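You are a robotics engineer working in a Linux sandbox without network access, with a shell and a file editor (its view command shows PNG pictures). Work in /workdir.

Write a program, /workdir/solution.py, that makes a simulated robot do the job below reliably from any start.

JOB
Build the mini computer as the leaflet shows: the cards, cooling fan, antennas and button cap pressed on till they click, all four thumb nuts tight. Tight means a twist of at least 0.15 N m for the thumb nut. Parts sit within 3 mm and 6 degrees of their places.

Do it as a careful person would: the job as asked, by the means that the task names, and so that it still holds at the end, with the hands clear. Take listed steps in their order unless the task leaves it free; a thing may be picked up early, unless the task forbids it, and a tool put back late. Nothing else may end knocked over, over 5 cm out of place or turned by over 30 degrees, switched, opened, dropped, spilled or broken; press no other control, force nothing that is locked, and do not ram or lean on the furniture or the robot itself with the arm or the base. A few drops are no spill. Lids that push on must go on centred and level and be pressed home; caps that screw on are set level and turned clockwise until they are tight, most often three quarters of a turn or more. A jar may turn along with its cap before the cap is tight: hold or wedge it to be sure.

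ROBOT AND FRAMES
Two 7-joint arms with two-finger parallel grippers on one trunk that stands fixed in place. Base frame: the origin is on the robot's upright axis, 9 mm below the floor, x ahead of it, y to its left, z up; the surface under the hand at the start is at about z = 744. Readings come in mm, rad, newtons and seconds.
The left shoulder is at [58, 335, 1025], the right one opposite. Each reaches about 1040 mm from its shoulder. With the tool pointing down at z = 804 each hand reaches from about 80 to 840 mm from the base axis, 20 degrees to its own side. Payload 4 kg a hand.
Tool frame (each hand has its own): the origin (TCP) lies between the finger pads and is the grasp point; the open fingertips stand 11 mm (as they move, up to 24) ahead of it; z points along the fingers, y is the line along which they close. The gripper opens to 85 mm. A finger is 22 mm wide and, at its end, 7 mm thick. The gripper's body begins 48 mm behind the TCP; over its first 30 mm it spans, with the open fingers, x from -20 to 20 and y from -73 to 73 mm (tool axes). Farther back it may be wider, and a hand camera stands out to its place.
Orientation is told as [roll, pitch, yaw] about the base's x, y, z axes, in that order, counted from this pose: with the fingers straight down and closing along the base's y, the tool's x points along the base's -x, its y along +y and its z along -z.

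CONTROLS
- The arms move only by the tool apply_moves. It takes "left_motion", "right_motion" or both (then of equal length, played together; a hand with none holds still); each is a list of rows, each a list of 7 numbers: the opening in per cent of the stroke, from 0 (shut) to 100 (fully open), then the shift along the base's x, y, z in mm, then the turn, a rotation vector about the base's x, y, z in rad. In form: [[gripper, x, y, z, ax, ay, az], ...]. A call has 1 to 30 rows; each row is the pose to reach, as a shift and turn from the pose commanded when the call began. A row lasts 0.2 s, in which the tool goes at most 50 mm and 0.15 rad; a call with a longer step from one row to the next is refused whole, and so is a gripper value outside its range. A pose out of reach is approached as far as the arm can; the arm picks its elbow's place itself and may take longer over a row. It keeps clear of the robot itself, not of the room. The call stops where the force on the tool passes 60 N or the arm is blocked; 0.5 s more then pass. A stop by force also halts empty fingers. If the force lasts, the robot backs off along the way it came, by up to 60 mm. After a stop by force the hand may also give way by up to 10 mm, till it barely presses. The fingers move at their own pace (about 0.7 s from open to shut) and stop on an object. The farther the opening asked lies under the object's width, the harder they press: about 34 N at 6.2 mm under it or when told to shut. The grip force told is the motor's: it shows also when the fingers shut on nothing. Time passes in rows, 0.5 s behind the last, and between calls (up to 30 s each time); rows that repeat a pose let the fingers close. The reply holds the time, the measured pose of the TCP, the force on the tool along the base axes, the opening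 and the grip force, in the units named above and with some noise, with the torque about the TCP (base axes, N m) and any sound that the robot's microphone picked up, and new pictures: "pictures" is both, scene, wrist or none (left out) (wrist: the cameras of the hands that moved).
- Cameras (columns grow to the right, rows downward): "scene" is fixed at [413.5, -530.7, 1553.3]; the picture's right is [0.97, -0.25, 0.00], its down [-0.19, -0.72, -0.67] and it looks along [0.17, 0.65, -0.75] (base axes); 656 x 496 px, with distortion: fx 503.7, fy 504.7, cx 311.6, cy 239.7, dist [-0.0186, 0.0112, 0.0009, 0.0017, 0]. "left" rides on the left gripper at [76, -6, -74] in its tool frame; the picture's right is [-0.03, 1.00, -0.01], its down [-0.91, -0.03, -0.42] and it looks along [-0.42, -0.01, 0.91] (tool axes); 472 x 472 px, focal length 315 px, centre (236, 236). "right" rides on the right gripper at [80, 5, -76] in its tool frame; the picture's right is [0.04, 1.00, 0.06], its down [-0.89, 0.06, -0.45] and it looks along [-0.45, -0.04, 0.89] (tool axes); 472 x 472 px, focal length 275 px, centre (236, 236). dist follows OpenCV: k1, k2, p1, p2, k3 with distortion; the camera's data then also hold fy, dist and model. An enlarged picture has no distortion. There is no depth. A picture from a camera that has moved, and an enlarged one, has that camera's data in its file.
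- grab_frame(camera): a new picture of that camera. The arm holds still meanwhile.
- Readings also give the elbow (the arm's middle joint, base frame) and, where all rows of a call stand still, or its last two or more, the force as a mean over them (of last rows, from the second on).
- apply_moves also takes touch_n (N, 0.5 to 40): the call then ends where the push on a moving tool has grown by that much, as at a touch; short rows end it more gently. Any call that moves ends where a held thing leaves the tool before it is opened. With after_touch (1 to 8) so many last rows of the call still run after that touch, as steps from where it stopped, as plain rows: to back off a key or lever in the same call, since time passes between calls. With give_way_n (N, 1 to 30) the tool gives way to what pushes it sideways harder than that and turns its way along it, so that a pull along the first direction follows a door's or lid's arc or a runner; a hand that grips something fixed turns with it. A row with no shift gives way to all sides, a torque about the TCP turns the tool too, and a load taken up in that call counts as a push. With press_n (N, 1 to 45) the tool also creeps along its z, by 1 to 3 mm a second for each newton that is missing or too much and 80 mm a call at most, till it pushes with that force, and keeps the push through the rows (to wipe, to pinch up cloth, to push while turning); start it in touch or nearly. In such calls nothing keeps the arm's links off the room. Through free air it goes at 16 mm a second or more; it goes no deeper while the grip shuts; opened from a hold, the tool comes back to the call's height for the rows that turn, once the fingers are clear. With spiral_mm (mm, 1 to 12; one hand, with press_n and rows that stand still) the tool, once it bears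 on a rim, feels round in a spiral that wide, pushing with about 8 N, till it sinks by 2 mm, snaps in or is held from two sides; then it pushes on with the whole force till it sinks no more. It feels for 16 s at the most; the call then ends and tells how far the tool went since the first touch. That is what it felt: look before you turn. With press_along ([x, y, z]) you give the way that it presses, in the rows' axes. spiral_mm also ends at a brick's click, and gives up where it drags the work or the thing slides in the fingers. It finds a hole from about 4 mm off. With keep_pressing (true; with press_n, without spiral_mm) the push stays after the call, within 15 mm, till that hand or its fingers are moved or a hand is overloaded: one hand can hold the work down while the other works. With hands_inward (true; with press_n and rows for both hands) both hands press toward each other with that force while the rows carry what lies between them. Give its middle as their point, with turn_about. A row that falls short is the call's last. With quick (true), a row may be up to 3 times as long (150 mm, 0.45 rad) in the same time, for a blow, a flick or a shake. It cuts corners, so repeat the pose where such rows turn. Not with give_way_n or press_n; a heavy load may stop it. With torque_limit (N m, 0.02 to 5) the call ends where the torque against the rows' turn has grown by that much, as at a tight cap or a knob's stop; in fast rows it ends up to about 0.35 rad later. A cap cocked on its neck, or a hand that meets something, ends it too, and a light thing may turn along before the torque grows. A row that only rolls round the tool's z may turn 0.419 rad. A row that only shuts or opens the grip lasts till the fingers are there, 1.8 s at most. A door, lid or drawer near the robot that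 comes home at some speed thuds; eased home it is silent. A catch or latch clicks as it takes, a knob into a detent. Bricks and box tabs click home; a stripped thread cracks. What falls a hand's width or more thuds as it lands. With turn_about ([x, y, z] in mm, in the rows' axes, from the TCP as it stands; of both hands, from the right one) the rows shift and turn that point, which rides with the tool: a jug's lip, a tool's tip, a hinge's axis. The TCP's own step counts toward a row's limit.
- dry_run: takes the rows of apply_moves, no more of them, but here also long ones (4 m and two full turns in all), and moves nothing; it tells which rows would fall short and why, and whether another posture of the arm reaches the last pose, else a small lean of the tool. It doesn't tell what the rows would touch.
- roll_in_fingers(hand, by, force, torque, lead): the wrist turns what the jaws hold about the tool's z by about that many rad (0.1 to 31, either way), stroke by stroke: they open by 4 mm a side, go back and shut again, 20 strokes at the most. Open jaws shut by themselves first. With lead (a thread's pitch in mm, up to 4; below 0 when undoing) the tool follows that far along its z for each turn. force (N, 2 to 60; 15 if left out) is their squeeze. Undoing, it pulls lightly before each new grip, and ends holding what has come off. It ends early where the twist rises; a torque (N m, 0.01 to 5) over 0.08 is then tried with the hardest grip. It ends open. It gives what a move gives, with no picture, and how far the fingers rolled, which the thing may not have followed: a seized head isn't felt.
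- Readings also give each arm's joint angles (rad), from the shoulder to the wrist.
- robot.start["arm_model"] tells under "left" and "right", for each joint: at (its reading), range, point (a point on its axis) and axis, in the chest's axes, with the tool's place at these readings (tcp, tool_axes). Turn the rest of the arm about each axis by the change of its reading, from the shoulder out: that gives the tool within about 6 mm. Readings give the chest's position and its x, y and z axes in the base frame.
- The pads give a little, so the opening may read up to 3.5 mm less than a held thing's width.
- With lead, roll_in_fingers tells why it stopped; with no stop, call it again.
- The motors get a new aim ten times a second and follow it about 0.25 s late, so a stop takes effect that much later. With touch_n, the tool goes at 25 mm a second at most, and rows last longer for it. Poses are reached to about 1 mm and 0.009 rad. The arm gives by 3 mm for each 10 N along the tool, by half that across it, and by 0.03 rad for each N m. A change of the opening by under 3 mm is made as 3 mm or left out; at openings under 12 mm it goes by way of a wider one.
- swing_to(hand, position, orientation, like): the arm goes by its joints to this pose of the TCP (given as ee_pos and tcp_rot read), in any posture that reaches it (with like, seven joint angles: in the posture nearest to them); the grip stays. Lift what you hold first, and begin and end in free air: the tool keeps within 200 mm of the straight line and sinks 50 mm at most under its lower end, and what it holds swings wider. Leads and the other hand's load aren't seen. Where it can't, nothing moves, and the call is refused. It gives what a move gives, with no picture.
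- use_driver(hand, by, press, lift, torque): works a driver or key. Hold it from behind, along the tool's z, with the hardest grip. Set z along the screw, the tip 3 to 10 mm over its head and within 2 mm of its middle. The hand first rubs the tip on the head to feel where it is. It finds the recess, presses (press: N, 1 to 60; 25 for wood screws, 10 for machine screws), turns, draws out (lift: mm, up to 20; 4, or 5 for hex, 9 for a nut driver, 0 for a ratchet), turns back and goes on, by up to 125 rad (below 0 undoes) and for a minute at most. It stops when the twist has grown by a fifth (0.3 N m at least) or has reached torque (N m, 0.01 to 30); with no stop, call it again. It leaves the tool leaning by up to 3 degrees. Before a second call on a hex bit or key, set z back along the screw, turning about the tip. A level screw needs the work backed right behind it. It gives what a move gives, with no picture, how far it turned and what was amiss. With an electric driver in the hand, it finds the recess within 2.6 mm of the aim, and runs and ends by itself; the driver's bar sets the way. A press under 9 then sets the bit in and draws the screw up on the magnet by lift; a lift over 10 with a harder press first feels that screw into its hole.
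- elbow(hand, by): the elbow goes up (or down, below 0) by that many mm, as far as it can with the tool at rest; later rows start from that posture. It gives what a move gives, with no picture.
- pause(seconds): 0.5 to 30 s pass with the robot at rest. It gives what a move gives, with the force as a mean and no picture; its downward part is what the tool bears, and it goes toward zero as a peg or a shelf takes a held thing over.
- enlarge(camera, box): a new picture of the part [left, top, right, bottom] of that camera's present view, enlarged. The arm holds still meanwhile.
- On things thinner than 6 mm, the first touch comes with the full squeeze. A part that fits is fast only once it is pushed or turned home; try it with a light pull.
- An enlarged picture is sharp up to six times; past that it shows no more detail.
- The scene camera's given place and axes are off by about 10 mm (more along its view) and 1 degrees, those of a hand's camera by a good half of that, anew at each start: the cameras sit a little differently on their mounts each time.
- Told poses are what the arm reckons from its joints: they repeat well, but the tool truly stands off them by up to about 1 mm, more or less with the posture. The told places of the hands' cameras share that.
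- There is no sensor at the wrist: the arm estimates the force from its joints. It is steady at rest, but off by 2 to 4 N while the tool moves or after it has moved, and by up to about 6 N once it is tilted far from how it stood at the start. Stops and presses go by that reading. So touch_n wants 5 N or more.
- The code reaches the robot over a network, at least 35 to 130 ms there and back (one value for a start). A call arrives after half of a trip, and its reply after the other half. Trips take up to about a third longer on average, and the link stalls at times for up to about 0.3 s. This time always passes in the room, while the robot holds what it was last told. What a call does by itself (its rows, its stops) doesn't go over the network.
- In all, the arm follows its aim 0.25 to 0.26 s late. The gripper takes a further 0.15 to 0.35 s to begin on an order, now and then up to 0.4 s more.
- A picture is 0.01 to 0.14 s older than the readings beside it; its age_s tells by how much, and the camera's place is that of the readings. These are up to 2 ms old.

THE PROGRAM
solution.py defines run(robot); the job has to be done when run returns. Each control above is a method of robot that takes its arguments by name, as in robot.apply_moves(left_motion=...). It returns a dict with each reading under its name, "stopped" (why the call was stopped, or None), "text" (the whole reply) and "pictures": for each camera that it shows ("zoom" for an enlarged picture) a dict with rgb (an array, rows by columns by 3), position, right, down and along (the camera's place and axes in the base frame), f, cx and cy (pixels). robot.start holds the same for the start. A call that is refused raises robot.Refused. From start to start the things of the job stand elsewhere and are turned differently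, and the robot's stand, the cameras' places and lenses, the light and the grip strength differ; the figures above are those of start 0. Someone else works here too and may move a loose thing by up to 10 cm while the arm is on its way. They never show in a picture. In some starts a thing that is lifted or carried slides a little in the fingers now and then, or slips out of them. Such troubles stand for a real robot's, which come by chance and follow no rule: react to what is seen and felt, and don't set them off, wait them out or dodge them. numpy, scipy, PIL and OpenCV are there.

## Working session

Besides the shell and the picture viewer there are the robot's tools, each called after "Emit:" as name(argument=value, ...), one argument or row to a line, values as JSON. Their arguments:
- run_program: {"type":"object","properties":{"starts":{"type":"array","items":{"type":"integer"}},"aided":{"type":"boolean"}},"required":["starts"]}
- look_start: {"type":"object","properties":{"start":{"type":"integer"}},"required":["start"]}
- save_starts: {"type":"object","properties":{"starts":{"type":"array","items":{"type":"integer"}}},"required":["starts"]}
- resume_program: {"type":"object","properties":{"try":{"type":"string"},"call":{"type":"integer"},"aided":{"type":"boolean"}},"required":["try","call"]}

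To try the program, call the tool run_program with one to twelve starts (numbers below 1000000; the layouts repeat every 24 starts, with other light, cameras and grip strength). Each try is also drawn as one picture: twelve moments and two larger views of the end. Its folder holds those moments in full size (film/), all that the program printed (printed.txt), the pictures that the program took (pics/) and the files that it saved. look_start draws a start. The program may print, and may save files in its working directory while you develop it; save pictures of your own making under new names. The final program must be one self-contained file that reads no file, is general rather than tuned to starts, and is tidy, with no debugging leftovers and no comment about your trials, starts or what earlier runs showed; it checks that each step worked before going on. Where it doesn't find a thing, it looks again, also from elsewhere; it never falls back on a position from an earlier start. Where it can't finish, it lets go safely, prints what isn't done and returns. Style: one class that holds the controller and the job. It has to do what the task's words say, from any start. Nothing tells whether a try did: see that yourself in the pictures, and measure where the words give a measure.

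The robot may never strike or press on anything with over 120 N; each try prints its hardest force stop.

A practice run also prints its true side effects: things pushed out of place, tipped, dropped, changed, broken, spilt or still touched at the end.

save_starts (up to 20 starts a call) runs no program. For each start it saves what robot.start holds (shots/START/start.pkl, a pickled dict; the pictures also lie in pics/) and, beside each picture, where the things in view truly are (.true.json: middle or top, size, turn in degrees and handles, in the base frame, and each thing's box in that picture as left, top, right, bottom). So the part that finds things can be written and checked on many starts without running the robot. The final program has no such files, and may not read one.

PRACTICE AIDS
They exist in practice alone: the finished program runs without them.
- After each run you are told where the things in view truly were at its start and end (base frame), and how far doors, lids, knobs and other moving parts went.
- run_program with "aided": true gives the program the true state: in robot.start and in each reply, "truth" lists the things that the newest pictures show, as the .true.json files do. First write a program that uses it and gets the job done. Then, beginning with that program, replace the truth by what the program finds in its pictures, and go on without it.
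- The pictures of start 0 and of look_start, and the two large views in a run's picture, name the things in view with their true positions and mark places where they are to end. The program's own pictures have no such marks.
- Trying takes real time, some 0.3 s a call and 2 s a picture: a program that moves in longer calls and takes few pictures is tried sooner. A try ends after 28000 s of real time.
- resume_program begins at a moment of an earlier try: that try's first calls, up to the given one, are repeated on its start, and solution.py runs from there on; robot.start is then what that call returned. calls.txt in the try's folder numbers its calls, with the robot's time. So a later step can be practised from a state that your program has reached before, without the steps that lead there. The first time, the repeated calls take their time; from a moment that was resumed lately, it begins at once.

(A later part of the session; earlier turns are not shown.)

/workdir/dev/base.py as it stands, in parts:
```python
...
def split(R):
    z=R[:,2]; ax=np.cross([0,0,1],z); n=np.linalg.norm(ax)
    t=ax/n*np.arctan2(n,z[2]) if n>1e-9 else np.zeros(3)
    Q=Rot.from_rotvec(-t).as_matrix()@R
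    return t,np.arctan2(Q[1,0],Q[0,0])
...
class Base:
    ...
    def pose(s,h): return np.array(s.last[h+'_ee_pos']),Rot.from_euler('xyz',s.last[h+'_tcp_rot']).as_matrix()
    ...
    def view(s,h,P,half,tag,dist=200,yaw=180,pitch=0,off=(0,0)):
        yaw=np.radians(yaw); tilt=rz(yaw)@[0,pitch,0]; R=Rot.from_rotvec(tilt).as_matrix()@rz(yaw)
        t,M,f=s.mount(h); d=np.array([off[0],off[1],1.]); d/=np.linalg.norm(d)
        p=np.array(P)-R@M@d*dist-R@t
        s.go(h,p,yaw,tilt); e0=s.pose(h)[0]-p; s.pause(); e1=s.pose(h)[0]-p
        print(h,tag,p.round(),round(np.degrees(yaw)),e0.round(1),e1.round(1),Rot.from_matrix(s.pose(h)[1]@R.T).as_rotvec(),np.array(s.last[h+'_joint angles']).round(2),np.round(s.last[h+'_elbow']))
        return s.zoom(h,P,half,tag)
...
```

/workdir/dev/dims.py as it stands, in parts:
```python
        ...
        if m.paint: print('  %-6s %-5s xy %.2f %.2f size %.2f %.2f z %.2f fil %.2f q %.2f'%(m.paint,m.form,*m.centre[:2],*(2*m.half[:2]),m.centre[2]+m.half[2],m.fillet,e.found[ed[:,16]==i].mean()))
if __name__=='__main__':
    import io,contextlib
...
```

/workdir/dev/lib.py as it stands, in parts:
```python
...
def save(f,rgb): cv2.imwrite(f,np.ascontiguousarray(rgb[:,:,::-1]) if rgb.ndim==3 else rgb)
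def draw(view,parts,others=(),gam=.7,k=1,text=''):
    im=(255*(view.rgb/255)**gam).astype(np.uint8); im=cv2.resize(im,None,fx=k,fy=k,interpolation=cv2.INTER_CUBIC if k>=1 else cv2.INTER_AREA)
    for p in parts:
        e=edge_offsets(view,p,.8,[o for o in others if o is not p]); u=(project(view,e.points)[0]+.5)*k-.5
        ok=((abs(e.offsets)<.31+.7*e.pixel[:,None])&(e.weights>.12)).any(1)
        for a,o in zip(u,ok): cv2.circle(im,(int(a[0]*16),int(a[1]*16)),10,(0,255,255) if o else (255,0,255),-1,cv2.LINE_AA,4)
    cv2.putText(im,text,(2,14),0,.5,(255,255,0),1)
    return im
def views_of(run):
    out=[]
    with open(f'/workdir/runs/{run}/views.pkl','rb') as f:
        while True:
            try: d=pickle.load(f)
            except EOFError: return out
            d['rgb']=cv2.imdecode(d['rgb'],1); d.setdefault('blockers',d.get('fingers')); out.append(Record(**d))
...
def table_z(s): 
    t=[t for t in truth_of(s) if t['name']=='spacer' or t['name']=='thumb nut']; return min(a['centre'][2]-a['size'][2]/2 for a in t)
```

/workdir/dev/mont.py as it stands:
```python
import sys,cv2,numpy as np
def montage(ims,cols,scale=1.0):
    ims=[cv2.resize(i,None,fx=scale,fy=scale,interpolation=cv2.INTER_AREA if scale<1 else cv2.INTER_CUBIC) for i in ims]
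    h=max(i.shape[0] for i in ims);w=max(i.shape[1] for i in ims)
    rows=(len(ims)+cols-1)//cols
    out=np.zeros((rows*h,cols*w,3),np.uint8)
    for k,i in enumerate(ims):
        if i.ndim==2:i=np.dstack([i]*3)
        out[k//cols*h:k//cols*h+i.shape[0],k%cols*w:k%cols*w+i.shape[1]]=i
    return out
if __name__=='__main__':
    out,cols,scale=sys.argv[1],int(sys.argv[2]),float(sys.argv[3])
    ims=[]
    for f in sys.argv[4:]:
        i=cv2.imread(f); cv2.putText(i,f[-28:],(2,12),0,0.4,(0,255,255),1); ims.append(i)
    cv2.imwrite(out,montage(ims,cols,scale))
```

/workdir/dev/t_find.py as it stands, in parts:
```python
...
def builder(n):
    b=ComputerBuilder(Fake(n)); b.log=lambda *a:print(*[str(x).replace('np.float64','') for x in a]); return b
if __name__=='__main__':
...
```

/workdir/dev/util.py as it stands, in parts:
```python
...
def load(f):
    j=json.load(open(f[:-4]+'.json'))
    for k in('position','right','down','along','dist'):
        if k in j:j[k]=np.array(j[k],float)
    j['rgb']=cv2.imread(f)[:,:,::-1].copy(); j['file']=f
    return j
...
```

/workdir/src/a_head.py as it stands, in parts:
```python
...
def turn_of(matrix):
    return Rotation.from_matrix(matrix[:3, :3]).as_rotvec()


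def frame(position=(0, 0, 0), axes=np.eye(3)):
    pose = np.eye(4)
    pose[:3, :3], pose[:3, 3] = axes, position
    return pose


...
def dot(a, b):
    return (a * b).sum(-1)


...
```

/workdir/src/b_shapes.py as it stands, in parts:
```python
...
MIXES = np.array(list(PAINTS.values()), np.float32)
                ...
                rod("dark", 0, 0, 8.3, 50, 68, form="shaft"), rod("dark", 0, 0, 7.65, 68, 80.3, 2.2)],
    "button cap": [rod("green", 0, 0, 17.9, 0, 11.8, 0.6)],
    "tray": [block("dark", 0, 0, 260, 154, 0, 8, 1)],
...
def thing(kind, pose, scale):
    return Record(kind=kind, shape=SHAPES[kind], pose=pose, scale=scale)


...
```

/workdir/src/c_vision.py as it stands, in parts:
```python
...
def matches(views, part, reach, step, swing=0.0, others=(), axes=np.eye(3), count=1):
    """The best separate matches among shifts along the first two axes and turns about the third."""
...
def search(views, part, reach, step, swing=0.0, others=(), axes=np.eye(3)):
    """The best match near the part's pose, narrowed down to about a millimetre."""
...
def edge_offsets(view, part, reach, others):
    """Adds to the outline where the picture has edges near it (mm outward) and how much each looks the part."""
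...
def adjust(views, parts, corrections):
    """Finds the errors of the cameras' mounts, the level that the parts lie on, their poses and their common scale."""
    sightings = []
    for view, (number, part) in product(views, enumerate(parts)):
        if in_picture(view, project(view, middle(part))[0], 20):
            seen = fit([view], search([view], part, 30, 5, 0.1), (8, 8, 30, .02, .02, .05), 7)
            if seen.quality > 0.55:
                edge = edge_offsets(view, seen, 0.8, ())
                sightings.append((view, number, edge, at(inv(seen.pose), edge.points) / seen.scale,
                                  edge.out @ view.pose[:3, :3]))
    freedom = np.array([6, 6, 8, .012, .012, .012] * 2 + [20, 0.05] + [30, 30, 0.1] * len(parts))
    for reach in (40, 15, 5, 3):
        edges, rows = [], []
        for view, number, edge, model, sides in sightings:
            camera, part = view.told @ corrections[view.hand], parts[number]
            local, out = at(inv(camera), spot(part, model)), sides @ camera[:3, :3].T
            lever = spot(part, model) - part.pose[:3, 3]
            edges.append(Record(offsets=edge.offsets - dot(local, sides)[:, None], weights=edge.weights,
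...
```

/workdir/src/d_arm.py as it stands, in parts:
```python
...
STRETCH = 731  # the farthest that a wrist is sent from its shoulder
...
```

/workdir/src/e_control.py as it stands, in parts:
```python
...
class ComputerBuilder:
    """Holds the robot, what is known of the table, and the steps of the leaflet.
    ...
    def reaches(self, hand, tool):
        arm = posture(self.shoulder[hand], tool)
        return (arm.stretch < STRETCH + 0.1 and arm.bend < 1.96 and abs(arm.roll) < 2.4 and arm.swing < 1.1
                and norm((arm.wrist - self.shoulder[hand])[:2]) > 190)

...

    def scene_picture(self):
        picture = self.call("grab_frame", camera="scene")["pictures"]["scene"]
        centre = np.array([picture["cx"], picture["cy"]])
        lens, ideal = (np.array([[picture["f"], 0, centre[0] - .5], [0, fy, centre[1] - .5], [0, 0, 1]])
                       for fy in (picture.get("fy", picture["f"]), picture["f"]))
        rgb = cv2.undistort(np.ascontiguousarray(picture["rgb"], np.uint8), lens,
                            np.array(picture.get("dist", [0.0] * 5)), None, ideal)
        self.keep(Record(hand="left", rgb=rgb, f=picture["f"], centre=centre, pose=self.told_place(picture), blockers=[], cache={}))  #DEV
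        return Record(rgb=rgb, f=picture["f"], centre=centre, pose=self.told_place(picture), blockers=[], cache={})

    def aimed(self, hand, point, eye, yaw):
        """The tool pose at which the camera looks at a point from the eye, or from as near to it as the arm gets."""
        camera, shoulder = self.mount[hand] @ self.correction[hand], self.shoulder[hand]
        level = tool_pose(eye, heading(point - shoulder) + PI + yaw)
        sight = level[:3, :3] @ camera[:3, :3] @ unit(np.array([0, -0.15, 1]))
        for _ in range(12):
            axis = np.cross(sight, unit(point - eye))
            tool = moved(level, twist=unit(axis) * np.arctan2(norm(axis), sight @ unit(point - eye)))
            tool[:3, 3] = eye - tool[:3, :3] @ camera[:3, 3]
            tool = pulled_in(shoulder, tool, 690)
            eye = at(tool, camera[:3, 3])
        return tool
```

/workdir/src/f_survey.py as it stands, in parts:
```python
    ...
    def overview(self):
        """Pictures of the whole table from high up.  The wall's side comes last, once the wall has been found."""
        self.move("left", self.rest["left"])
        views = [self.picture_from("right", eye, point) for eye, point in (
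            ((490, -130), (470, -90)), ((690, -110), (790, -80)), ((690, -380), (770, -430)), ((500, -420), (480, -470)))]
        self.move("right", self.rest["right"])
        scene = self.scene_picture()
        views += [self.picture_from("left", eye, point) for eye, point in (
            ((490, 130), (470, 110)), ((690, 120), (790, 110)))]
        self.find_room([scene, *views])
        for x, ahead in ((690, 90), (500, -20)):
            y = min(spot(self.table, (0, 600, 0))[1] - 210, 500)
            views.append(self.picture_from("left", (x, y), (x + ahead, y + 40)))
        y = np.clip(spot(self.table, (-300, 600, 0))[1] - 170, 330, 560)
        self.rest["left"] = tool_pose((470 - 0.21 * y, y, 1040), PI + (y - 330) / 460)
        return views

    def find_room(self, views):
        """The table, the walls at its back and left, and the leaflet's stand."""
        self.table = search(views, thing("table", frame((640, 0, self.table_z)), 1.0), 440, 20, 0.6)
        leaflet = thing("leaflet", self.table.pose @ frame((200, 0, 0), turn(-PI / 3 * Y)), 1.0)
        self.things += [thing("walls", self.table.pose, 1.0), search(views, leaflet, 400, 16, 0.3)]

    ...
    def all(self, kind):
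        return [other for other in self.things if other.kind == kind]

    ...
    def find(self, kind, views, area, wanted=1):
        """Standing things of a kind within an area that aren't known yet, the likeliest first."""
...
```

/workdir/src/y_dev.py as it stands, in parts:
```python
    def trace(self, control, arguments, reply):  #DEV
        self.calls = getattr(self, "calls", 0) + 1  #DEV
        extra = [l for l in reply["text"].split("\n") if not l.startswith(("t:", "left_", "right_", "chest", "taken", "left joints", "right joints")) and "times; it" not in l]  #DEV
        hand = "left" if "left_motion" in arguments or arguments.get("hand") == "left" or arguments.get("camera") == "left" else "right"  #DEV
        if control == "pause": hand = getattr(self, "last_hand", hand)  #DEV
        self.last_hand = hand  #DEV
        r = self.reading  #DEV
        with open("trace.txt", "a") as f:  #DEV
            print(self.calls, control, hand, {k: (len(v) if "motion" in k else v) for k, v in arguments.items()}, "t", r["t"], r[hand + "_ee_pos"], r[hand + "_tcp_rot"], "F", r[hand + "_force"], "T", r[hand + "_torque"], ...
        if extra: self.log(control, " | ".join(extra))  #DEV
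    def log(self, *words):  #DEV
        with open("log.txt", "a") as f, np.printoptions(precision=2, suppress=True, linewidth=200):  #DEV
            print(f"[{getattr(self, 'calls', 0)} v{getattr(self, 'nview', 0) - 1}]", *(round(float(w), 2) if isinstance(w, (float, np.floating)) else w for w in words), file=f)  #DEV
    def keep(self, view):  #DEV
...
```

Emit:
run_program(
  starts=[0,1,7,10],
  aided=true,
)

```text
start 0: the program ran to its end; ended at 122 s after 57 calls; force stops 0; side effects: none; picture: runs/009_start0/film.png
truly, at the start (base frame, mm): base plate middle [429.0, 185.0, 784.0], turned -151.0 degrees; main board middle [664.0, 364.0, 754.0], turned -76.0 degrees; processor middle [683.0, -127.0, 762.0], turned 105.0 degrees; top plate middle [440.0, 385.0, 753.0], turned 13.0 degrees; spacer middle [668.0, -169.0, 775.0], turned -129.0 degrees; spacer middle [535.0, 23.0, 767.0], turned 59.0 degrees; spacer middle [643.0, 151.0, 767.0], turned 85.0 degrees; spacer middle [438.0, 33.0, 767.0], turned -153.0 degrees; memory stick middle [735.0, 52.0, 767.0], turned -82.0 degrees; memory stick middle [740.0, 16.0, 767.0], turned -82.0 degrees; storage card middle [745.0, -21.0, 767.0], turned -82.0 degrees; network card middle [665.0, 6.0, 767.0], turned 98.0 degrees; thumb nut middle [547.0, -122.0, 750.0], turned 27.0 degrees; thumb nut middle [462.0, -3.0, 750.0], turned 106.0 degrees; thumb nut middle [910.0, -95.0, 750.0], turned -175.0 degrees; antenna middle [778.0, -166.0, 792.0], turned -122.0 degrees
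truly, at the end (base frame, mm): base plate middle [429.0, 185.0, 784.0], turned -151.0 degrees; main board middle [664.0, 364.0, 754.0], turned -76.0 degrees; processor middle [683.0, -127.0, 762.0], turned 105.0 degrees; heat sink middle [591.0, 548.0, 757.0], turned -105.0 degrees; top plate middle [440.0, 385.0, 753.0], turned 13.0 degrees; spacer middle [668.0, -169.0, 775.0], turned -129.0 degrees; spacer middle [535.0, 23.0, 767.0], turned 59.0 degrees; spacer middle [643.0, 151.0, 767.0], turned 85.0 degrees; spacer middle [438.0, 33.0, 767.0], turned -153.0 degrees; memory stick middle [735.0, 52.0, 767.0], turned -82.0 degrees; memory stick middle [740.0, 16.0, 767.0], turned -82.0 degrees; storage card middle [745.0, -21.0, 767.0], turned -82.0 degrees; network card middle [665.0, 6.0, 767.0], turned 98.0 degrees; cooling fan middle [567.0, 640.0, 750.0], turned -114.0 degrees; thumb nut middle [547.0, -122.0, 750.0], turned 27.0 degrees; thumb nut middle [462.0, -3.0, 750.0], turned 106.0 degrees

start 1: the program ran to its end; ended at 119 s after 58 calls; force stops 0; side effects: none; picture: runs/009_start1/film.png
truly, at the start (base frame, mm): base plate middle [578.0, -164.0, 768.0], turned 83.0 degrees; main board middle [521.0, 57.0, 739.0], turned -116.0 degrees; processor middle [634.0, -494.0, 747.0], turned 75.0 degrees; heat sink middle [1015.0, 65.0, 742.0], turned 107.0 degrees; top plate middle [746.0, 51.0, 738.0], turned -71.0 degrees; spacer middle [492.0, -542.0, 751.0], turned 97.0 degrees; spacer middle [567.0, -538.0, 751.0], turned 152.0 degrees; spacer middle [494.0, -353.0, 751.0], turned -178.0 degrees; spacer middle [744.0, -252.0, 751.0], turned 138.0 degrees; memory stick middle [702.0, -332.0, 752.0], turned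 -87.0 degrees; memory stick middle [704.0, -367.0, 752.0], turned -87.0 degrees; storage card middle [706.0, -402.0, 752.0], turned -87.0 degrees; network card middle [631.0, -370.0, 752.0], turned -87.0 degrees; cooling fan middle [788.0, 248.0, 735.0], turned -102.0 degrees; thumb nut middle [705.0, -237.0, 735.0], turned -4.0 degrees; thumb nut middle [794.0, -593.0, 735.0], turned 11.0 degrees
truly, at the end (base frame, mm): base plate middle [578.0, -164.0, 768.0], turned 83.0 degrees; main board middle [521.0, 57.0, 739.0], turned -116.0 degrees; processor middle [634.0, -494.0, 747.0], turned 75.0 degrees; heat sink middle [1015.0, 65.0, 742.0], turned 107.0 degrees; top plate middle [746.0, 51.0, 738.0], turned -71.0 degrees; spacer middle [492.0, -542.0, 751.0], turned 97.0 degrees; spacer middle [567.0, -538.0, 751.0], turned 152.0 degrees; spacer middle [494.0, -353.0, 751.0], turned -178.0 degrees; spacer middle [744.0, -252.0, 751.0], turned 138.0 degrees; memory stick middle [702.0, -332.0, 752.0], turned -87.0 degrees; memory stick middle [704.0, -367.0, 752.0], turned -87.0 degrees; storage card middle [706.0, -402.0, 752.0], turned -87.0 degrees; network card middle [631.0, -370.0, 752.0], turned -87.0 degrees; thumb nut middle [705.0, -237.0, 735.0], turned -4.0 degrees; thumb nut middle [794.0, -593.0, 735.0], turned 11.0 degrees; thumb nut middle [654.0, -600.0, 735.0], turned 130.0 degrees

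start 7: the program ran to its end; ended at 106 s after 52 calls; force stops 0; side effects: none; picture: runs/009_start7/film.png
truly, at the start (base frame, mm): base plate middle [470.0, 228.0, 783.0], turned -55.0 degrees; main board middle [907.0, 324.0, 754.0], turned 155.0 degrees; processor middle [679.0, -203.0, 762.0], turned -105.0 degrees; heat sink middle [650.0, 594.0, 757.0], turned -93.0 degrees; top plate middle [708.0, 284.0, 753.0], turned -100.0 degrees; spacer middle [557.0, -50.0, 766.0], turned 167.0 degrees; spacer middle [769.0, -311.0, 766.0], turned 32.0 degrees; spacer middle [512.0, -52.0, 766.0], turned -74.0 degrees; spacer middle [552.0, -140.0, 766.0], turned 90.0 degrees; memory stick middle [737.0, -39.0, 767.0], turned 95.0 degrees; memory stick middle [740.0, -75.0, 767.0], turned -85.0 degrees; storage card middle [743.0, -111.0, 767.0], turned -85.0 degrees; network card middle [658.0, -93.0, 767.0], turned 82.0 degrees; cooling fan middle [692.0, -332.0, 750.0], turned -151.0 degrees; thumb nut middle [610.0, 11.0, 750.0], turned 82.0 degrees; thumb nut middle [421.0, 376.0, 750.0], turned -1.0 degrees
truly, at the end (base frame, mm): base plate middle [470.0, 228.0, 783.0], turned -55.0 degrees; main board middle [907.0, 324.0, 754.0], turned 155.0 degrees; processor middle [679.0, -203.0, 762.0], turned -105.0 degrees; heat sink middle [650.0, 594.0, 757.0], turned -93.0 degrees; top plate middle [708.0, 284.0, 753.0], turned -100.0 degrees; spacer middle [557.0, -50.0, 766.0], turned 167.0 degrees; spacer middle [769.0, -311.0, 766.0], turned 32.0 degrees; spacer middle [512.0, -52.0, 766.0], turned -74.0 degrees; spacer middle [552.0, -140.0, 766.0], turned 90.0 degrees; memory stick middle [737.0, -39.0, 767.0],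 turned 95.0 degrees; memory stick middle [740.0, -75.0, 767.0], turned -85.0 degrees; storage card middle [743.0, -111.0, 767.0], turned -85.0 degrees; network card middle [658.0, -93.0, 767.0], turned 82.0 degrees; cooling fan middle [692.0, -332.0, 750.0], turned -151.0 degrees; thumb nut middle [610.0, 11.0, 750.0], turned 82.0 degrees; thumb nut middle [421.0, 376.0, 750.0], turned -1.0 degrees

start 10: the program ran to its end; ended at 122 s after 57 calls; force stops 0; side effects: none; picture: runs/009_start10/film.png
truly, at the start (base frame, mm): base plate middle [613.0, -71.0, 777.0], turned 18.0 degrees; main board middle [401.0, 46.0, 748.0], turned -42.0 degrees; processor middle [598.0, -358.0, 756.0], turned -112.0 degrees; heat sink middle [719.0, 273.0, 751.0], turned 150.0 degrees; top plate middle [860.0, 208.0, 747.0], turned -82.0 degrees; spacer middle [779.0, -429.0, 760.0], turned 155.0 degrees; spacer middle [591.0, -296.0, 768.0], turned -93.0 degrees; spacer middle [772.0, -132.0, 760.0], turned -29.0 degrees; spacer middle [531.0, -405.0, 760.0], turned -26.0 degrees; memory stick middle [698.0, -215.0, 761.0], turned -102.0 degrees; memory stick middle [691.0, -250.0, 761.0], turned -102.0 degrees; storage card middle [684.0, -285.0, 761.0], turned -102.0 degrees; network card middle [618.0, -235.0, 761.0], turned -102.0 degrees; cooling fan middle [674.0, 171.0, 744.0], turned -95.0 degrees; thumb nut middle [475.0, 341.0, 744.0], turned -153.0 degrees; thumb nut middle [805.0, -164.0, 744.0], turned -168.0 degrees
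truly, at the end (base frame, mm): base plate middle [613.0, -71.0, 777.0], turned 18.0 degrees; main board middle [401.0, 46.0, 748.0], turned -42.0 degrees; processor middle [598.0, -358.0, 756.0], turned -112.0 degrees; heat sink middle [719.0, 273.0, 751.0], turned 150.0 degrees; top plate middle [860.0, 208.0, 747.0], turned -82.0 degrees; spacer middle [779.0, -429.0, 760.0], turned 155.0 degrees; spacer middle [591.0, -296.0, 768.0], turned -93.0 degrees; spacer middle [772.0, -132.0, 760.0], turned -29.0 degrees; spacer middle [531.0, -405.0, 760.0], turned -26.0 degrees; memory stick middle [698.0, -215.0, 761.0], turned -102.0 degrees; memory stick middle [691.0, -250.0, 761.0], turned -102.0 degrees; storage card middle [684.0, -285.0, 761.0], turned -102.0 degrees; network card middle [618.0, -235.0, 761.0], turned -102.0 degrees; cooling fan middle [674.0, 171.0, 744.0], turned -95.0 degrees; thumb nut middle [475.0, 341.0, 744.0], turned -153.0 degrees; thumb nut middle [805.0, -164.0, 744.0], turned -168.0 degrees
```

```bash
cd /workdir; tail -n 20 runs/009*/log.txt | sed 's/np.float64//g' | cut -c1-300
```

```text
==> runs/009_start0/log.txt <==
[20 v8] main board [([658.0, 362.0], (0.28), (0.43))]
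[20 v8] top plate [([435.0, 384.0], (0.31), (0.45)), ([424.0, 194.0], (0.16), (0.2)), ([165.0, 451.0], (0.08), (0.05)), ([184.0, 339.0], (0.08), (0.06))]
[20 v8] base plate [([424.0, 192.0], (0.37), (0.57)), ([199.0, 376.0], (0.2), (0.23)), ([275.0, -287.0], (0.16), (0.21)), ([937.0, 286.0], (0.33), (0.71))]
[43 v18] elbow right hand out of reach, approached as far as the arm can: row 1
[46 v19] elbow right hand out of reach, approached as far as the arm can: row 1
[49 v20] elbow right hand out of reach, approached as far as the arm can: row 1
[52 v21] elbow right hand out of reach, approached as far as the arm can: row 1
[57 v24] calibration 0.71 (29, (0.7883413944034571)) 24 [(array([-4.29, -6.14, -2.81]), array([-1.43,  5.97, -7.57])), (array([-1.34, -3.21, -1.25]), array([-5.09,  8.  , -0.34]))] 745.01 99.95

==> runs/009_start1/log.txt <==
[20 v8] main board [([522.0, 55.0], (0.22), (0.4))]
[20 v8] top plate [([749.0, 48.0], (0.27), (0.52)), ([578.0, -170.0], (0.17), (0.23))]
[20 v8] base plate [([578.0, -168.0], (0.33), (0.48)), ([1005.0, -258.0], (0.0), (0.0)), ([1030.0, -55.0], (0.11), (0.16)), ([266.0, -286.0], (0.19), (0.22))]
[29 v12] apply_moves left hand out of reach, approached as far as the arm can: row 14 (row 14: joint 4 at its end (1 is at the shoulder); short by 11.0 mm and 0.122 rad)
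[30 v12] elbow left hand out of reach, approached as far as the arm can: row 1
[30 v12] short of goal [ 3.82 -7.76  6.29] [ 0.1   0.01 -0.08]
[31 v12] apply_moves left hand out of reach, approached as far as the arm can: row 1 (row 1: joint 4 at its end (1 is at the shoulder); short by 11.0 mm and 0.14 rad)
[36 v14] elbow left hand out of reach, approached as far as the arm can: row 1
[41 v16] elbow left hand out of reach, approached as far as the arm can: row 1
[53 v21] elbow right hand out of reach, approached as far as the arm can: row 1
[58 v24] calibration 0.73 (39, (0.7434310719192732)) 24 [(array([-4.75,  0.49, -0.42]), array([-10.93,   3.19,  -5.81])), (array([ 0.84, -0.45,  8.6 ]), array([12.83, -7.14, -3.21]))] 729.66 93.76

==> runs/009_start10/log.txt <==
[21 v8] main board [([395.0, 45.0], (0.4), (0.63)), ([170.0, -274.0], (0.07), (0.07))]
[21 v8] top plate [([96.0, 324.0], (0.2), (0.29)), ([608.0, -70.0], (0.21), (0.29)), ([83.0, 469.0], (0.16), (0.2)), ([285.0, 145.0], (0.1), (0.13))]
[21 v8] base plate [([120.0, -511.0], (0.28), (0.34)), ([213.0, -521.0], (0.18), (0.14)), ([100.0, 448.0], (0.22), (0.42)), ([198.0, 436.0], (0.21), (0.31))]
[41 v16] elbow right hand out of reach, approached as far as the arm can: row 1
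[52 v21] elbow right hand out of reach, approached as far as the arm can: row 1
[57 v24] calibration 0.92 (15, (0.475406774343625)) 24 [(array([-1.95, -3.4 , -7.19]), array([ -4.59,   1.23, -11.13])), (array([ 5.57,  1.65, -1.15]), array([15.23, -5.01,  3.22]))] 738.07 96.41

==> runs/009_start7/log.txt <==
[20 v8] main board [([909.0, 324.0], (0.53), (0.71))]
[20 v8] top plate [([710.0, 285.0], (0.47), (0.64)), ([471.0, 231.0], (0.16), (0.19)), ([1042.0, 150.0], (0.0), (0.0)), ([1047.0, 270.0], (0.16), (0.3))]
[20 v8] base plate [([471.0, 230.0], (0.54), (0.8)), ([989.0, 164.0], (0.36), (0.35)), ([339.0, 294.0], (0.23), (0.26)), ([980.0, -140.0], (0.09), (0.57))]
[47 v20] elbow right hand out of reach, approached as far as the arm can: row 1
[52 v23] calibration 0.58 (25, (1.1651884865587494)) 23 [(array([-0.43,  1.73, -6.63]), array([-1.28,  5.97, -1.2 ])), (array([-0.6 ,  2.11, -2.76]), array([ 8.2 ,  5.93, -2.49]))] 743.12 93.71
```

```bash
cd /workdir && python3 - <<'E'
s=open('src/c_vision.py').read()
s=s.replace('''                edge = edge_offsets(view, seen, 0.8, ())
''','''                edge = edge_offsets(view, seen, 0.8, ())
                edge.offsets += dot(edge.points - view.pose[:3, 3], edge.out)[:, None]
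''')
open('src/c_vision.py','w').write(s)
s=open('src/e_control.py').read()
s=s.replace("return (arm.stretch < STRETCH + 0.1 and","return (330 < arm.stretch < STRETCH + 0.1 and")
open('src/e_control.py','w').write(s)
E
cd dev; grep -B1 elbow ../runs/009_start0/trace.txt | sed 's/F \[.*w 85//' | cut -c1-250; python3 - <<'E'
from t_find import *
b=builder(10);V=views_of('009_start10');b.find_room(V[:7]);print(b.table.pose[:3,3],b.table.score)
save('/workdir/view/a.png',montage([draw(v,[b.table]+b.things[1:],text=str(i)) for i,v in enumerate(V[:7])],4,.7))
E
```

```text
42 apply_moves right {'right_motion': 10} t 97.1 [507.5, 204.9, 892.0] [-0.829, 0.663, 2.745] .1 0.1 q [1.415, 0.84, 0.641, 1.883, 0.042, -0.417, -1.335] [115.0, -19.0, 1302.9] 
43 elbow right {'hand': 'right', 'by': 150} t 99.4 [507.6, 205.2, 892.1] [-0.831, 0.663, 2.744] .1 0.0 q [1.134, 0.763, 0.204, 1.871, -0.435, -0.48, -0.663] [188.1, -67.9, 1327.8] ['right hand out of reach, approached as far as the arm can: row 1']
--
45 apply_moves right {'right_motion': 4} t 101.2 [543.4, 277.4, 926.1] [-0.361, 0.625, 3.061] .1 0.0 q [1.395, 0.944, 0.787, 1.211, -0.497, 0.534, -0.682] [128.0, 7.0, 1267.8] 
46 elbow right {'hand': 'right', 'by': 150} t 104.5 [543.6, 277.4, 926.6] [-0.366, 0.627, 3.059] .1 0.1 q [1.054, 0.846, 0.052, 1.196, 0.604, 0.548, -1.429] [220.1, -57.9, 1303.9] ['right hand out of reach, approached as far as the arm can: row 1']
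--
48 apply_moves right {'right_motion': 14} t 108.1 [524.6, 233.5, 894.2] [0.864, 0.51, -1.122] .1 0.0 q [1.484, 0.99, 0.988, 1.773, 0.805, -0.637, -0.417] [99.0, 22.9, 1251.0] 
49 elbow right {'hand': 'right', 'by': 150} t 111.6 [525.5, 233.5, 893.9] [0.864, 0.51, -1.12] .1 0.0 q [0.96, 0.773, 0.099, 1.752, 0.005, -0.347, 0.848] [233.1, -91.9, 1324.9] ['right hand out of reach, approached as far as the arm can: row 1']
--
51 apply_moves right {'right_motion': 7} t 114.0 [666.7, 216.4, 869.7] [-0.084, 0.881, -1.672] .1 0.0 q [0.204, 1.354, -1.019, 0.747, 0.218, 0.822, 1.063] [463.0, -255.1, 1120.1] 
52 elbow right {'hand': 'right', 'by': 150} t 116.6 [666.9, 216.4, 870.0] [-0.079, 0.881, -1.67] .1 0.0 q [0.358, 1.211, -0.351, 0.764, -0.616, 0.876, 1.419] [430.0, -197.9, 1174.9] ['right hand out of reach, approached as far as the arm can: row 1']
[398.4  -36.16 736.  ] 0.13003746063058855
```

View /workdir/view/a.png

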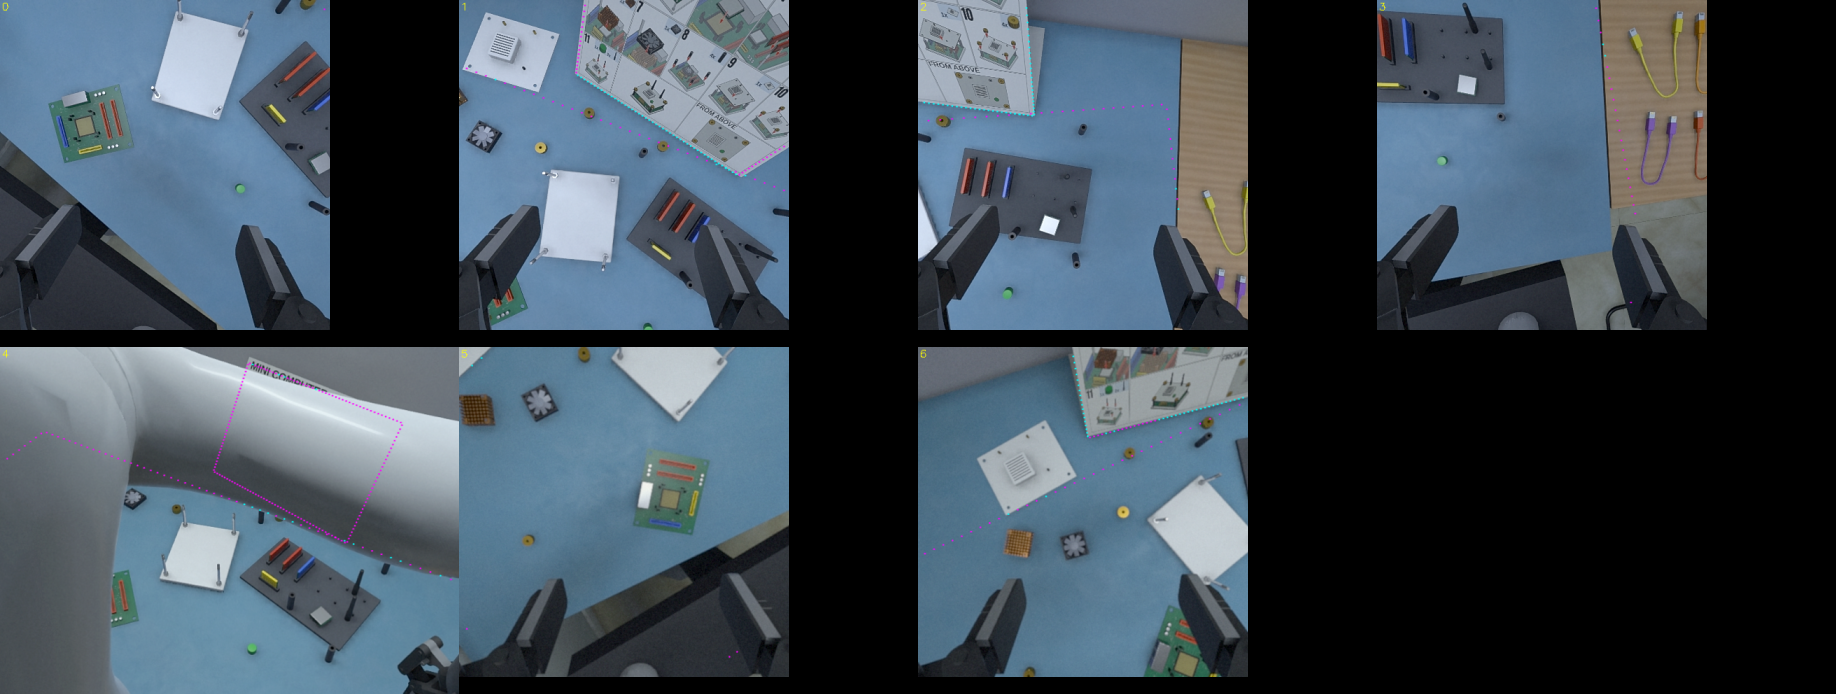

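```bash
cd /workdir/dev; python3 - <<'E'
from t_find import *
b=builder(10);V=views_of('009_start10')[:7]
T=thing("table", frame((640, 0, 736)), 1.0)
for VV in (V,V[:4]+V[5:]):
  for step in(20,12):
    for m in matches(VV,T,440,step,.6,count=3): print(step,m.pose[:2,3],turn_of(m.pose)[2],m.score)
T=search(V,T,60,10,.2);print(T.pose[:2,3],turn_of(T.pose)[2],T.score)
ims=[draw(v,[T],text=str(i)) for i,v in enumerate(V) if i!=4]
ims+=[np.dstack([np.clip(128+100*(np.log(v.rgb+10.)@MIXES[6]),0,255).astype(np.uint8)]*3) for i,v in enumerate(V) if i!=4]
save('/workdir/view/a.png',montage(ims,6,.65))
E
```

```text
20 [400. -40.] 0.08320502943378437 0.4299791333626728
20 [640. -20.] -0.08320502943378437 0.39087581394180176
20 [ 420. -260.] 0.08320502943378437 0.3418842761412911
12 [640. -12.] -0.09984603532054125 0.4017885673674755
12 [400. -24.] 0.04992301766027062 0.35125625440754843
12 [448.  12.] -0.12480754415067657 0.34664812763554176
20 [640. -20.] -0.08320502943378437 0.5799979481352381
20 [400. -20.] 0.04160251471689219 0.43368121629120204
20 [460.  60.] -0.20801257358446093 0.3607132281373504
12 [640. -12.] -0.09984603532054125 0.5967091350534628
12 [448.  12.] -0.12480754415067657 0.42968012596912947
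12 [640. -72.] -0.09984603532054125 0.3861523557980862
[643.04 -20.96] -0.10533756726317099 0.3330393531783061
```

View /workdir/view/a.png

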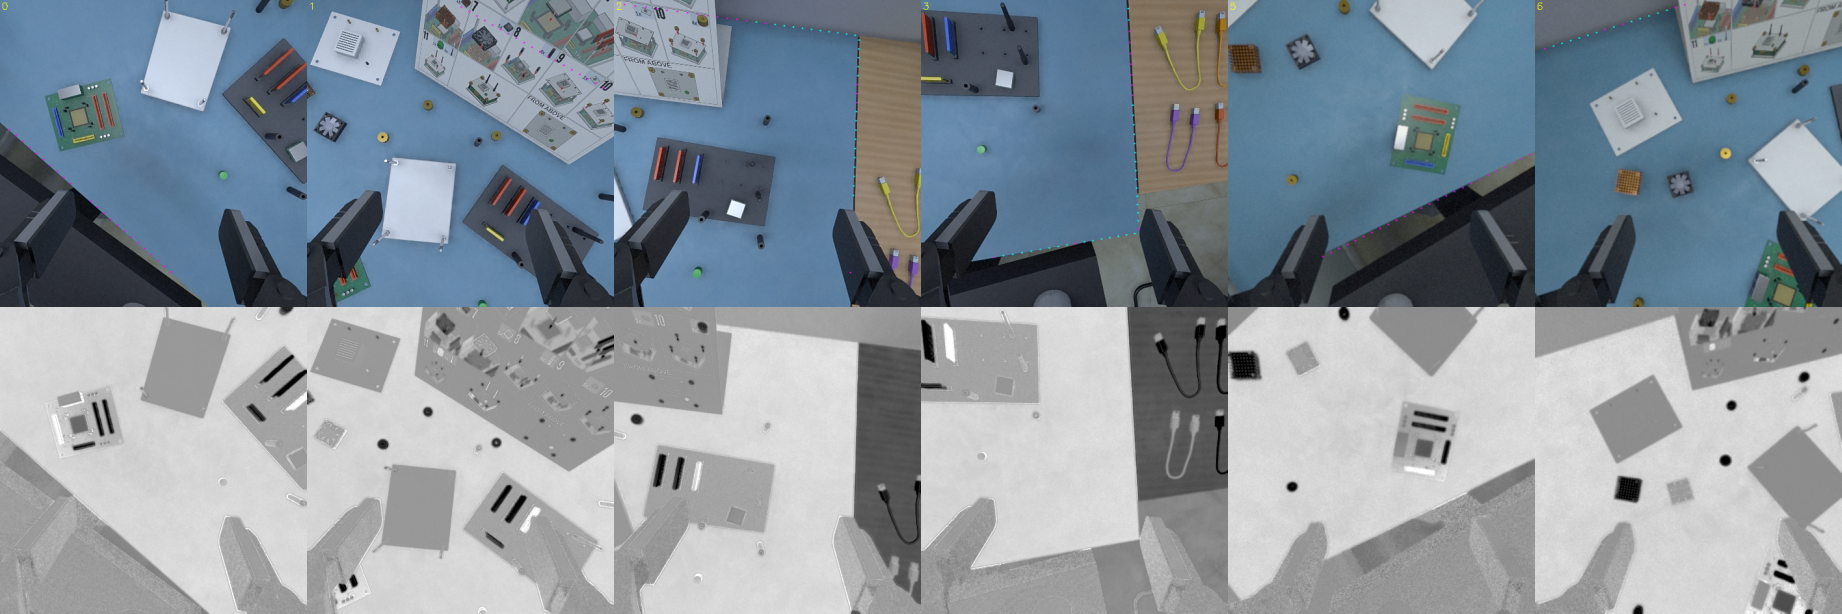

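```bash
cd /workdir && python3 - <<'E'
s=open('src/e_control.py').read()
a=s.index("    def scene_picture");b=s.index("    def aimed(")
s=s[:a]+s[b:]
open('src/e_control.py','w').write(s)
s=open('src/f_survey.py').read()
s=s.replace("        scene = self.scene_picture()\n","").replace("self.find_room([scene, *views])","self.find_room(views)")
s=s.replace('''        self.table = search(views, thing("table", frame((640, 0, self.table_z)), 1.0), 440, 20, 0.6)
''','''        table = thing("table", frame((640, 0, self.table_z)), 1.0)
        self.table = search(views, table, 440, 20, 0.6, axes=np.diag([0.35, 1, 1]))
''')
open('src/f_survey.py','w').write(s)
s=open('src/y_dev.py').read()
s=s.replace('if extra: self.log','if extra and control != "elbow": self.log').replace('*(round(float(w), 2) if isinstance(w, (float, np.floating)) else w for w in words)','*(round(float(w), 2) if isinstance(w, (float, np.floating)) else str(w).replace("np.float64", "").replace("array", "") for w in words)')
open('src/y_dev.py','w').write(s)
E
cat > dev/t_find.py <<'E'
from lib import *
class Fake:
    def __init__(s,n): s.start=pickle.load(open(f'/workdir/shots/{n%24}/start.pkl','rb'))
def builder(n):
    b=ComputerBuilder(Fake(n)); b.log=lambda *a:print(*[str(x).replace('np.float64','').replace('.0,',',').replace('.0]',']').replace('(','').replace(')','') for x in a]); return b
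def prep(run):
    s=int(run.split('start')[1]);b=builder(s);V=[v for v in views_of(run) if hasattr(v,'told')][:24];t0=time.time();lg=b.log;b.log=lambda *a:0
    b.find_room(V[:6])
    P=[]
    for k in('main board','top plate','base plate'):
        p=b.find(k,V[:8],b.table)[0];P.append(p);b.things.append(p)
    print(s,round(adjust(V,P,b.correction),2),adjust.info,[(c[:3,3].round(1),(1000*turn_of(c)).round(1)) for c in b.correction.values()],round(P[0].pose[2,3],2),round(P[0].scale,4),'true z',table_z(s),round(time.time()-t0))
    b.table_z,b.scale=P[0].pose[2,3],P[0].scale;b.log=lg
    return b,V
if __name__=='__main__':
  for run in sys.argv[1:]:
    b,V=prep(run);t0=time.time();V=V[:8]
    for k,n in(('tray',1),('heat sink',1),('cooling fan',1),('memory stick',2),('storage card',1),('network card',1),('processor',1),('antenna',2),('spacer',4),('thumb nut',4),('button cap',1)):
        b.things+=b.find(k,V,b.all('tray')[0] if k[-4:] in('card','tick','ssor') else b.table,n)[:n]
    print(time.time()-t0)
    save('/workdir/view/a.png',montage([draw(v,[b.table]+b.things[1:],b.things,text=str(i)) for i,v in enumerate(V)],4))
E
cd dev; python3 t_find.py 009_start0 009_start7 > /tmp/o1 & python3 t_find.py 009_start1 009_start10 >/tmp/o2; wait; cat /tmp/o1 /tmp/o2
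```

```text
0 0.78 (38, np.float64(0.6797626048329429)) [(array([-4.1, -5.7, -2.6]), array([-0.2,  5.3, -8. ])), (array([-0.7, -3.4, -1.9]), array([-5.5,  6.4, -2.1]))] 745.04 0.9996 true z 744.0 22
tray [[725, -53], 0.51, 0.85, [728, -74], 0.34, 0.57, [966, 488], 0.01, 0.02, [716, 14], 0.24, 0.44]
heat sink [[591, 549], 0.69, 0.74, [747, 36], 0.24, 0.6, [564, 645], 0.17, 0.3, [566, 555], 0.28, 0.52]
cooling fan [[567, 640], 0.63, 0.95, [749, 39], 0.22, 0.38, [768, 3], 0.22, 0.35, [963, 450], 0.1, 0.31]
memory stick [[741, 16], 0.68, 0.9, [736, 52], 0.67, 0.99, [792, -46], 0.17, 0.48, [800, -104], 0.14, 0.43]
storage card [[747, -20], 0.51, 0.94, [673, -3], 0.27, 0.42, [651, 17], 0.18, 0.17]
network card [[666, 7], 0.65, 0.96, [716, -6], 0.26, 0.25, [798, -88], 0.09, 0.35]
processor [[684, -126], 0.4, 0.51, [679, 9], 0.18, 0.18, [755, -5], 0.1, 0.12]
antenna [[722, -147], 0.7, 0.96, [778, -165], 0.72, 0.95, [535, 23], 0.52, 0.66, [439, 33], 0.48, 0.65, [668, -167], 0.49, 0.63, [644, 150], 0.48, 0.54]
spacer [[535, 23], 0.69, 0.95, [643, 151], 0.69, 0.92, [439, 33], 0.68, 0.97, [668, -167], 0.58, 0.79, [948, 437], 0.0, 0.0, [946, 412], 0.0, 0.0, [441, 29], 0.29, 0.35, [720, -142], 0.28, 0.31, [909, -98], 0.22, 0.29, [375, 450], 0.27, 0.2]
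thumb nut [[452, 645], 0.78, 0.93, [548, -122], 0.73, 0.83, [911, -95], 0.68, 0.94, [462, -3], 0.62, 0.83, [739, -215], 0.14, 0.29]
button cap [[743, -215], 0.57, 0.79]
21.722585916519165
7 0.91 (25, np.float64(0.3203930852098641)) [(array([ 1.8,  2.1, -6. ]), array([-0. , -0.6, -4.3])), (array([ 1.8, -1.3, -0.9]), array([-2.3, -3. , -7.7]))] 744.94 0.9623 true z 744.0 19
tray [[722, -142], 0.63, 0.95, [726, -182], 0.4, 0.63, [1014, 51], 0.0, 0.0, [722, -142], 0.63, 0.95]
heat sink [[648, 594], 0.62, 0.87, [746, -52], 0.28, 0.32, [419, 354], 0.23, 0.25, [1025, 173], 0.0, 0.0]
cooling fan [[692, -332], 0.56, 0.87, [1015, 67], 0.0, 0.0, [1008, 185], 0.0, 0.0, [762, -57], 0.26, 0.46]
memory stick [[740, -75], 0.63, 0.99, [735, -38], 0.63, 0.95, [790, -170], 0.23, 0.56]
storage card [[743, -110], 0.58, 0.97, [663, -97], 0.27, 0.22, [651, -102], 0.23, 0.22]
network card [[658, -93], 0.68, 0.98, [739, -106], 0.3, 0.37, [790, -171], 0.15, 0.43, [792, -206], 0.13, 0.33]
processor [[679, -202], 0.41, 0.57, [671, -98], 0.2, 0.16, [754, -90], 0.18, 0.26, [643, -95], 0.17, 0.1]
antenna [[778, -247], 0.7, 0.97, [750, -245], 0.7, 0.99, [553, -139], 0.54, 0.7, [512, -52], 0.54, 0.64, [769, -310], 0.52, 0.65, [389, 352], 0.38, 0.17]
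spacer [[769, -310], 0.72, 1.0, [553, -139], 0.7, 0.97, [558, -50], 0.68, 0.97, [512, -52], 0.71, 0.99, [388, 351], 0.4, 0.0, [436, 375], 0.26, 0.32, [393, 355], 0.32, 0.0, [1022, 248], 0.11, 0.25, [378, 232], 0.21, 0.25, [1026, -119], 0.0, 0.0]
thumb nut [[600, -298], 0.69, 0.89, [611, 12], 0.71, 0.92, [628, 431], 0.67, 0.79, [420, 376], 0.68, 0.8, [1017, 191], 0.0, 0.0]
button cap [[505, -265], 0.58, 0.89]
19.346057415008545
1 0.8 (39, np.float64(0.6501166800134183)) [(array([-5. ,  0.9, -0.5]), array([-9.5,  4. , -5.6])), (array([0.4, 0.6, 8.6]), array([14.7, -6.1, -1.1]))] 728.58 0.9402 true z 729.5 25
tray [[683, -432], 0.47, 0.96, [683, -432], 0.46, 0.96, [748, -429], 0.18, 0.33, [748, -429], 0.19, 0.33]
heat sink [[1017, 66], 0.56, 0.93, [710, -351], 0.31, 0.61, [938, -565], 0.0, 0.0, [909, -552], 0.0, 0.0]
cooling fan [[788, 249], 0.59, 0.89, [728, -539], 0.26, 0.33, [713, -354], 0.3, 0.48, [711, -392], 0.26, 0.39]
memory stick [[703, -332], 0.58, 0.91, [704, -367], 0.58, 0.95, [728, -537], 0.24, 0.76, [648, -544], 0.2, 0.42]
storage card [[705, -402], 0.49, 0.81, [641, -373], 0.22, 0.24, [755, -590], 0.18, 0.28, [758, -580], 0.17, 0.25]
network card [[631, -370], 0.56, 0.95, [781, -583], 0.39, 0.62, [705, -397], 0.33, 0.28, [797, -583], 0.4, 0.43]
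processor [[634, -493], 0.4, 0.52, [721, -383], 0.14, 0.19, [697, -384], 0.14, 0.17, [642, -372], 0.14, 0.21]
antenna [[745, -535], 0.71, 0.99, [707, -523], 0.66, 1.0, [567, -537], 0.54, 0.72, [492, -541], 0.57, 0.62, [493, -353], 0.55, 0.58, [743, -252], 0.5, 0.58]
spacer [[567, -537], 0.69, 0.89, [492, -541], 0.68, 0.84, [743, -253], 0.64, 0.83, [493, -352], 0.62, 0.78, [754, -547], 0.42, 0.32, [708, -517], 0.37, 0.49, [1035, -136], 0.0, 0.0, [959, -482], 0.0, 0.0, [945, -558], 0.0, 0.0, [710, -530], 0.34, 0.22]
thumb nut [[654, -600], 0.67, 0.82, [794, -594], 0.69, 1.0, [705, -238], 0.64, 0.77, [433, -196], 0.64, 0.8, [965, -570], 0.0, 0.0, [687, 239], 0.17, 0.28]
button cap [[690, 236], 0.64, 0.95, [965, -570], 0.0, 0.0, [633, -359], 0.18, 0.54, [633, -380], 0.24, 0.44]
21.398489713668823
10 0.88 (32, np.float64(0.5442114176475059)) [(array([-2.2, -3.4, -7.1]), array([ -4.5,   2. , -10.8])), (array([ 6.5,  0.4, -0.6]), array([11.8, -7.4,  1.9]))] 737.9 0.9658 true z 738.0 21
tray [[654, -309], 0.6, 0.86, [654, -309], 0.6, 0.86, [643, -361], 0.36, 0.55, [657, -295], 0.37, 0.52]
heat sink [[719, 273], 0.64, 0.87, [701, -239], 0.25, 0.29, [675, 168], 0.22, 0.35, [729, 290], 0.27, 0.55]
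cooling fan [[674, 171], 0.6, 0.87, [683, -228], 0.25, 0.43, [695, -269], 0.24, 0.34, [582, -395], 0.23, 0.3]
memory stick [[698, -217], 0.56, 0.9, [691, -251], 0.59, 0.94, [711, -320], 0.17, 0.28, [595, -420], 0.12, 0.24]
storage card [[684, -286], 0.45, 0.88, [610, -229], 0.27, 0.3, [683, -274], 0.17, 0.31]
network card [[617, -235], 0.64, 0.95, [690, -299], 0.29, 0.34, [718, -273], 0.29, 0.34, [530, -417], 0.16, 0.24]
processor [[598, -359], 0.39, 0.61, [638, -237], 0.16, 0.11, [674, -265], 0.11, 0.17, [692, -270], 0.1, 0.12]
antenna [[777, -428], 0.64, 0.77, [688, -395], 0.71, 0.99, [625, -404], 0.66, 0.96, [530, -405], 0.56, 0.62, [772, -134], 0.6, 0.67, [590, -296], 0.41, 0.47]
spacer [[778, -429], 0.75, 0.94, [773, -134], 0.74, 0.89, [530, -405], 0.71, 0.93, [590, -296], 0.56, 0.75, [776, -423], 0.39, 0.55, [704, -390], 0.23, 0.25, [1004, -227], 0.0, 0.0, [994, 44], 0.0, 0.0, [801, 1], 0.21, 0.4, [802, -161], 0.21, 0.29]
thumb nut [[806, 1], 0.72, 1.0, [475, 341], 0.7, 0.97, [805, -165], 0.69, 0.97, [701, 57], 0.72, 0.94, [471, -274], 0.2, 0.26]
button cap [[474, -276], 0.58, 0.87, [621, -230], 0.23, 0.26]
21.803049325942993
```

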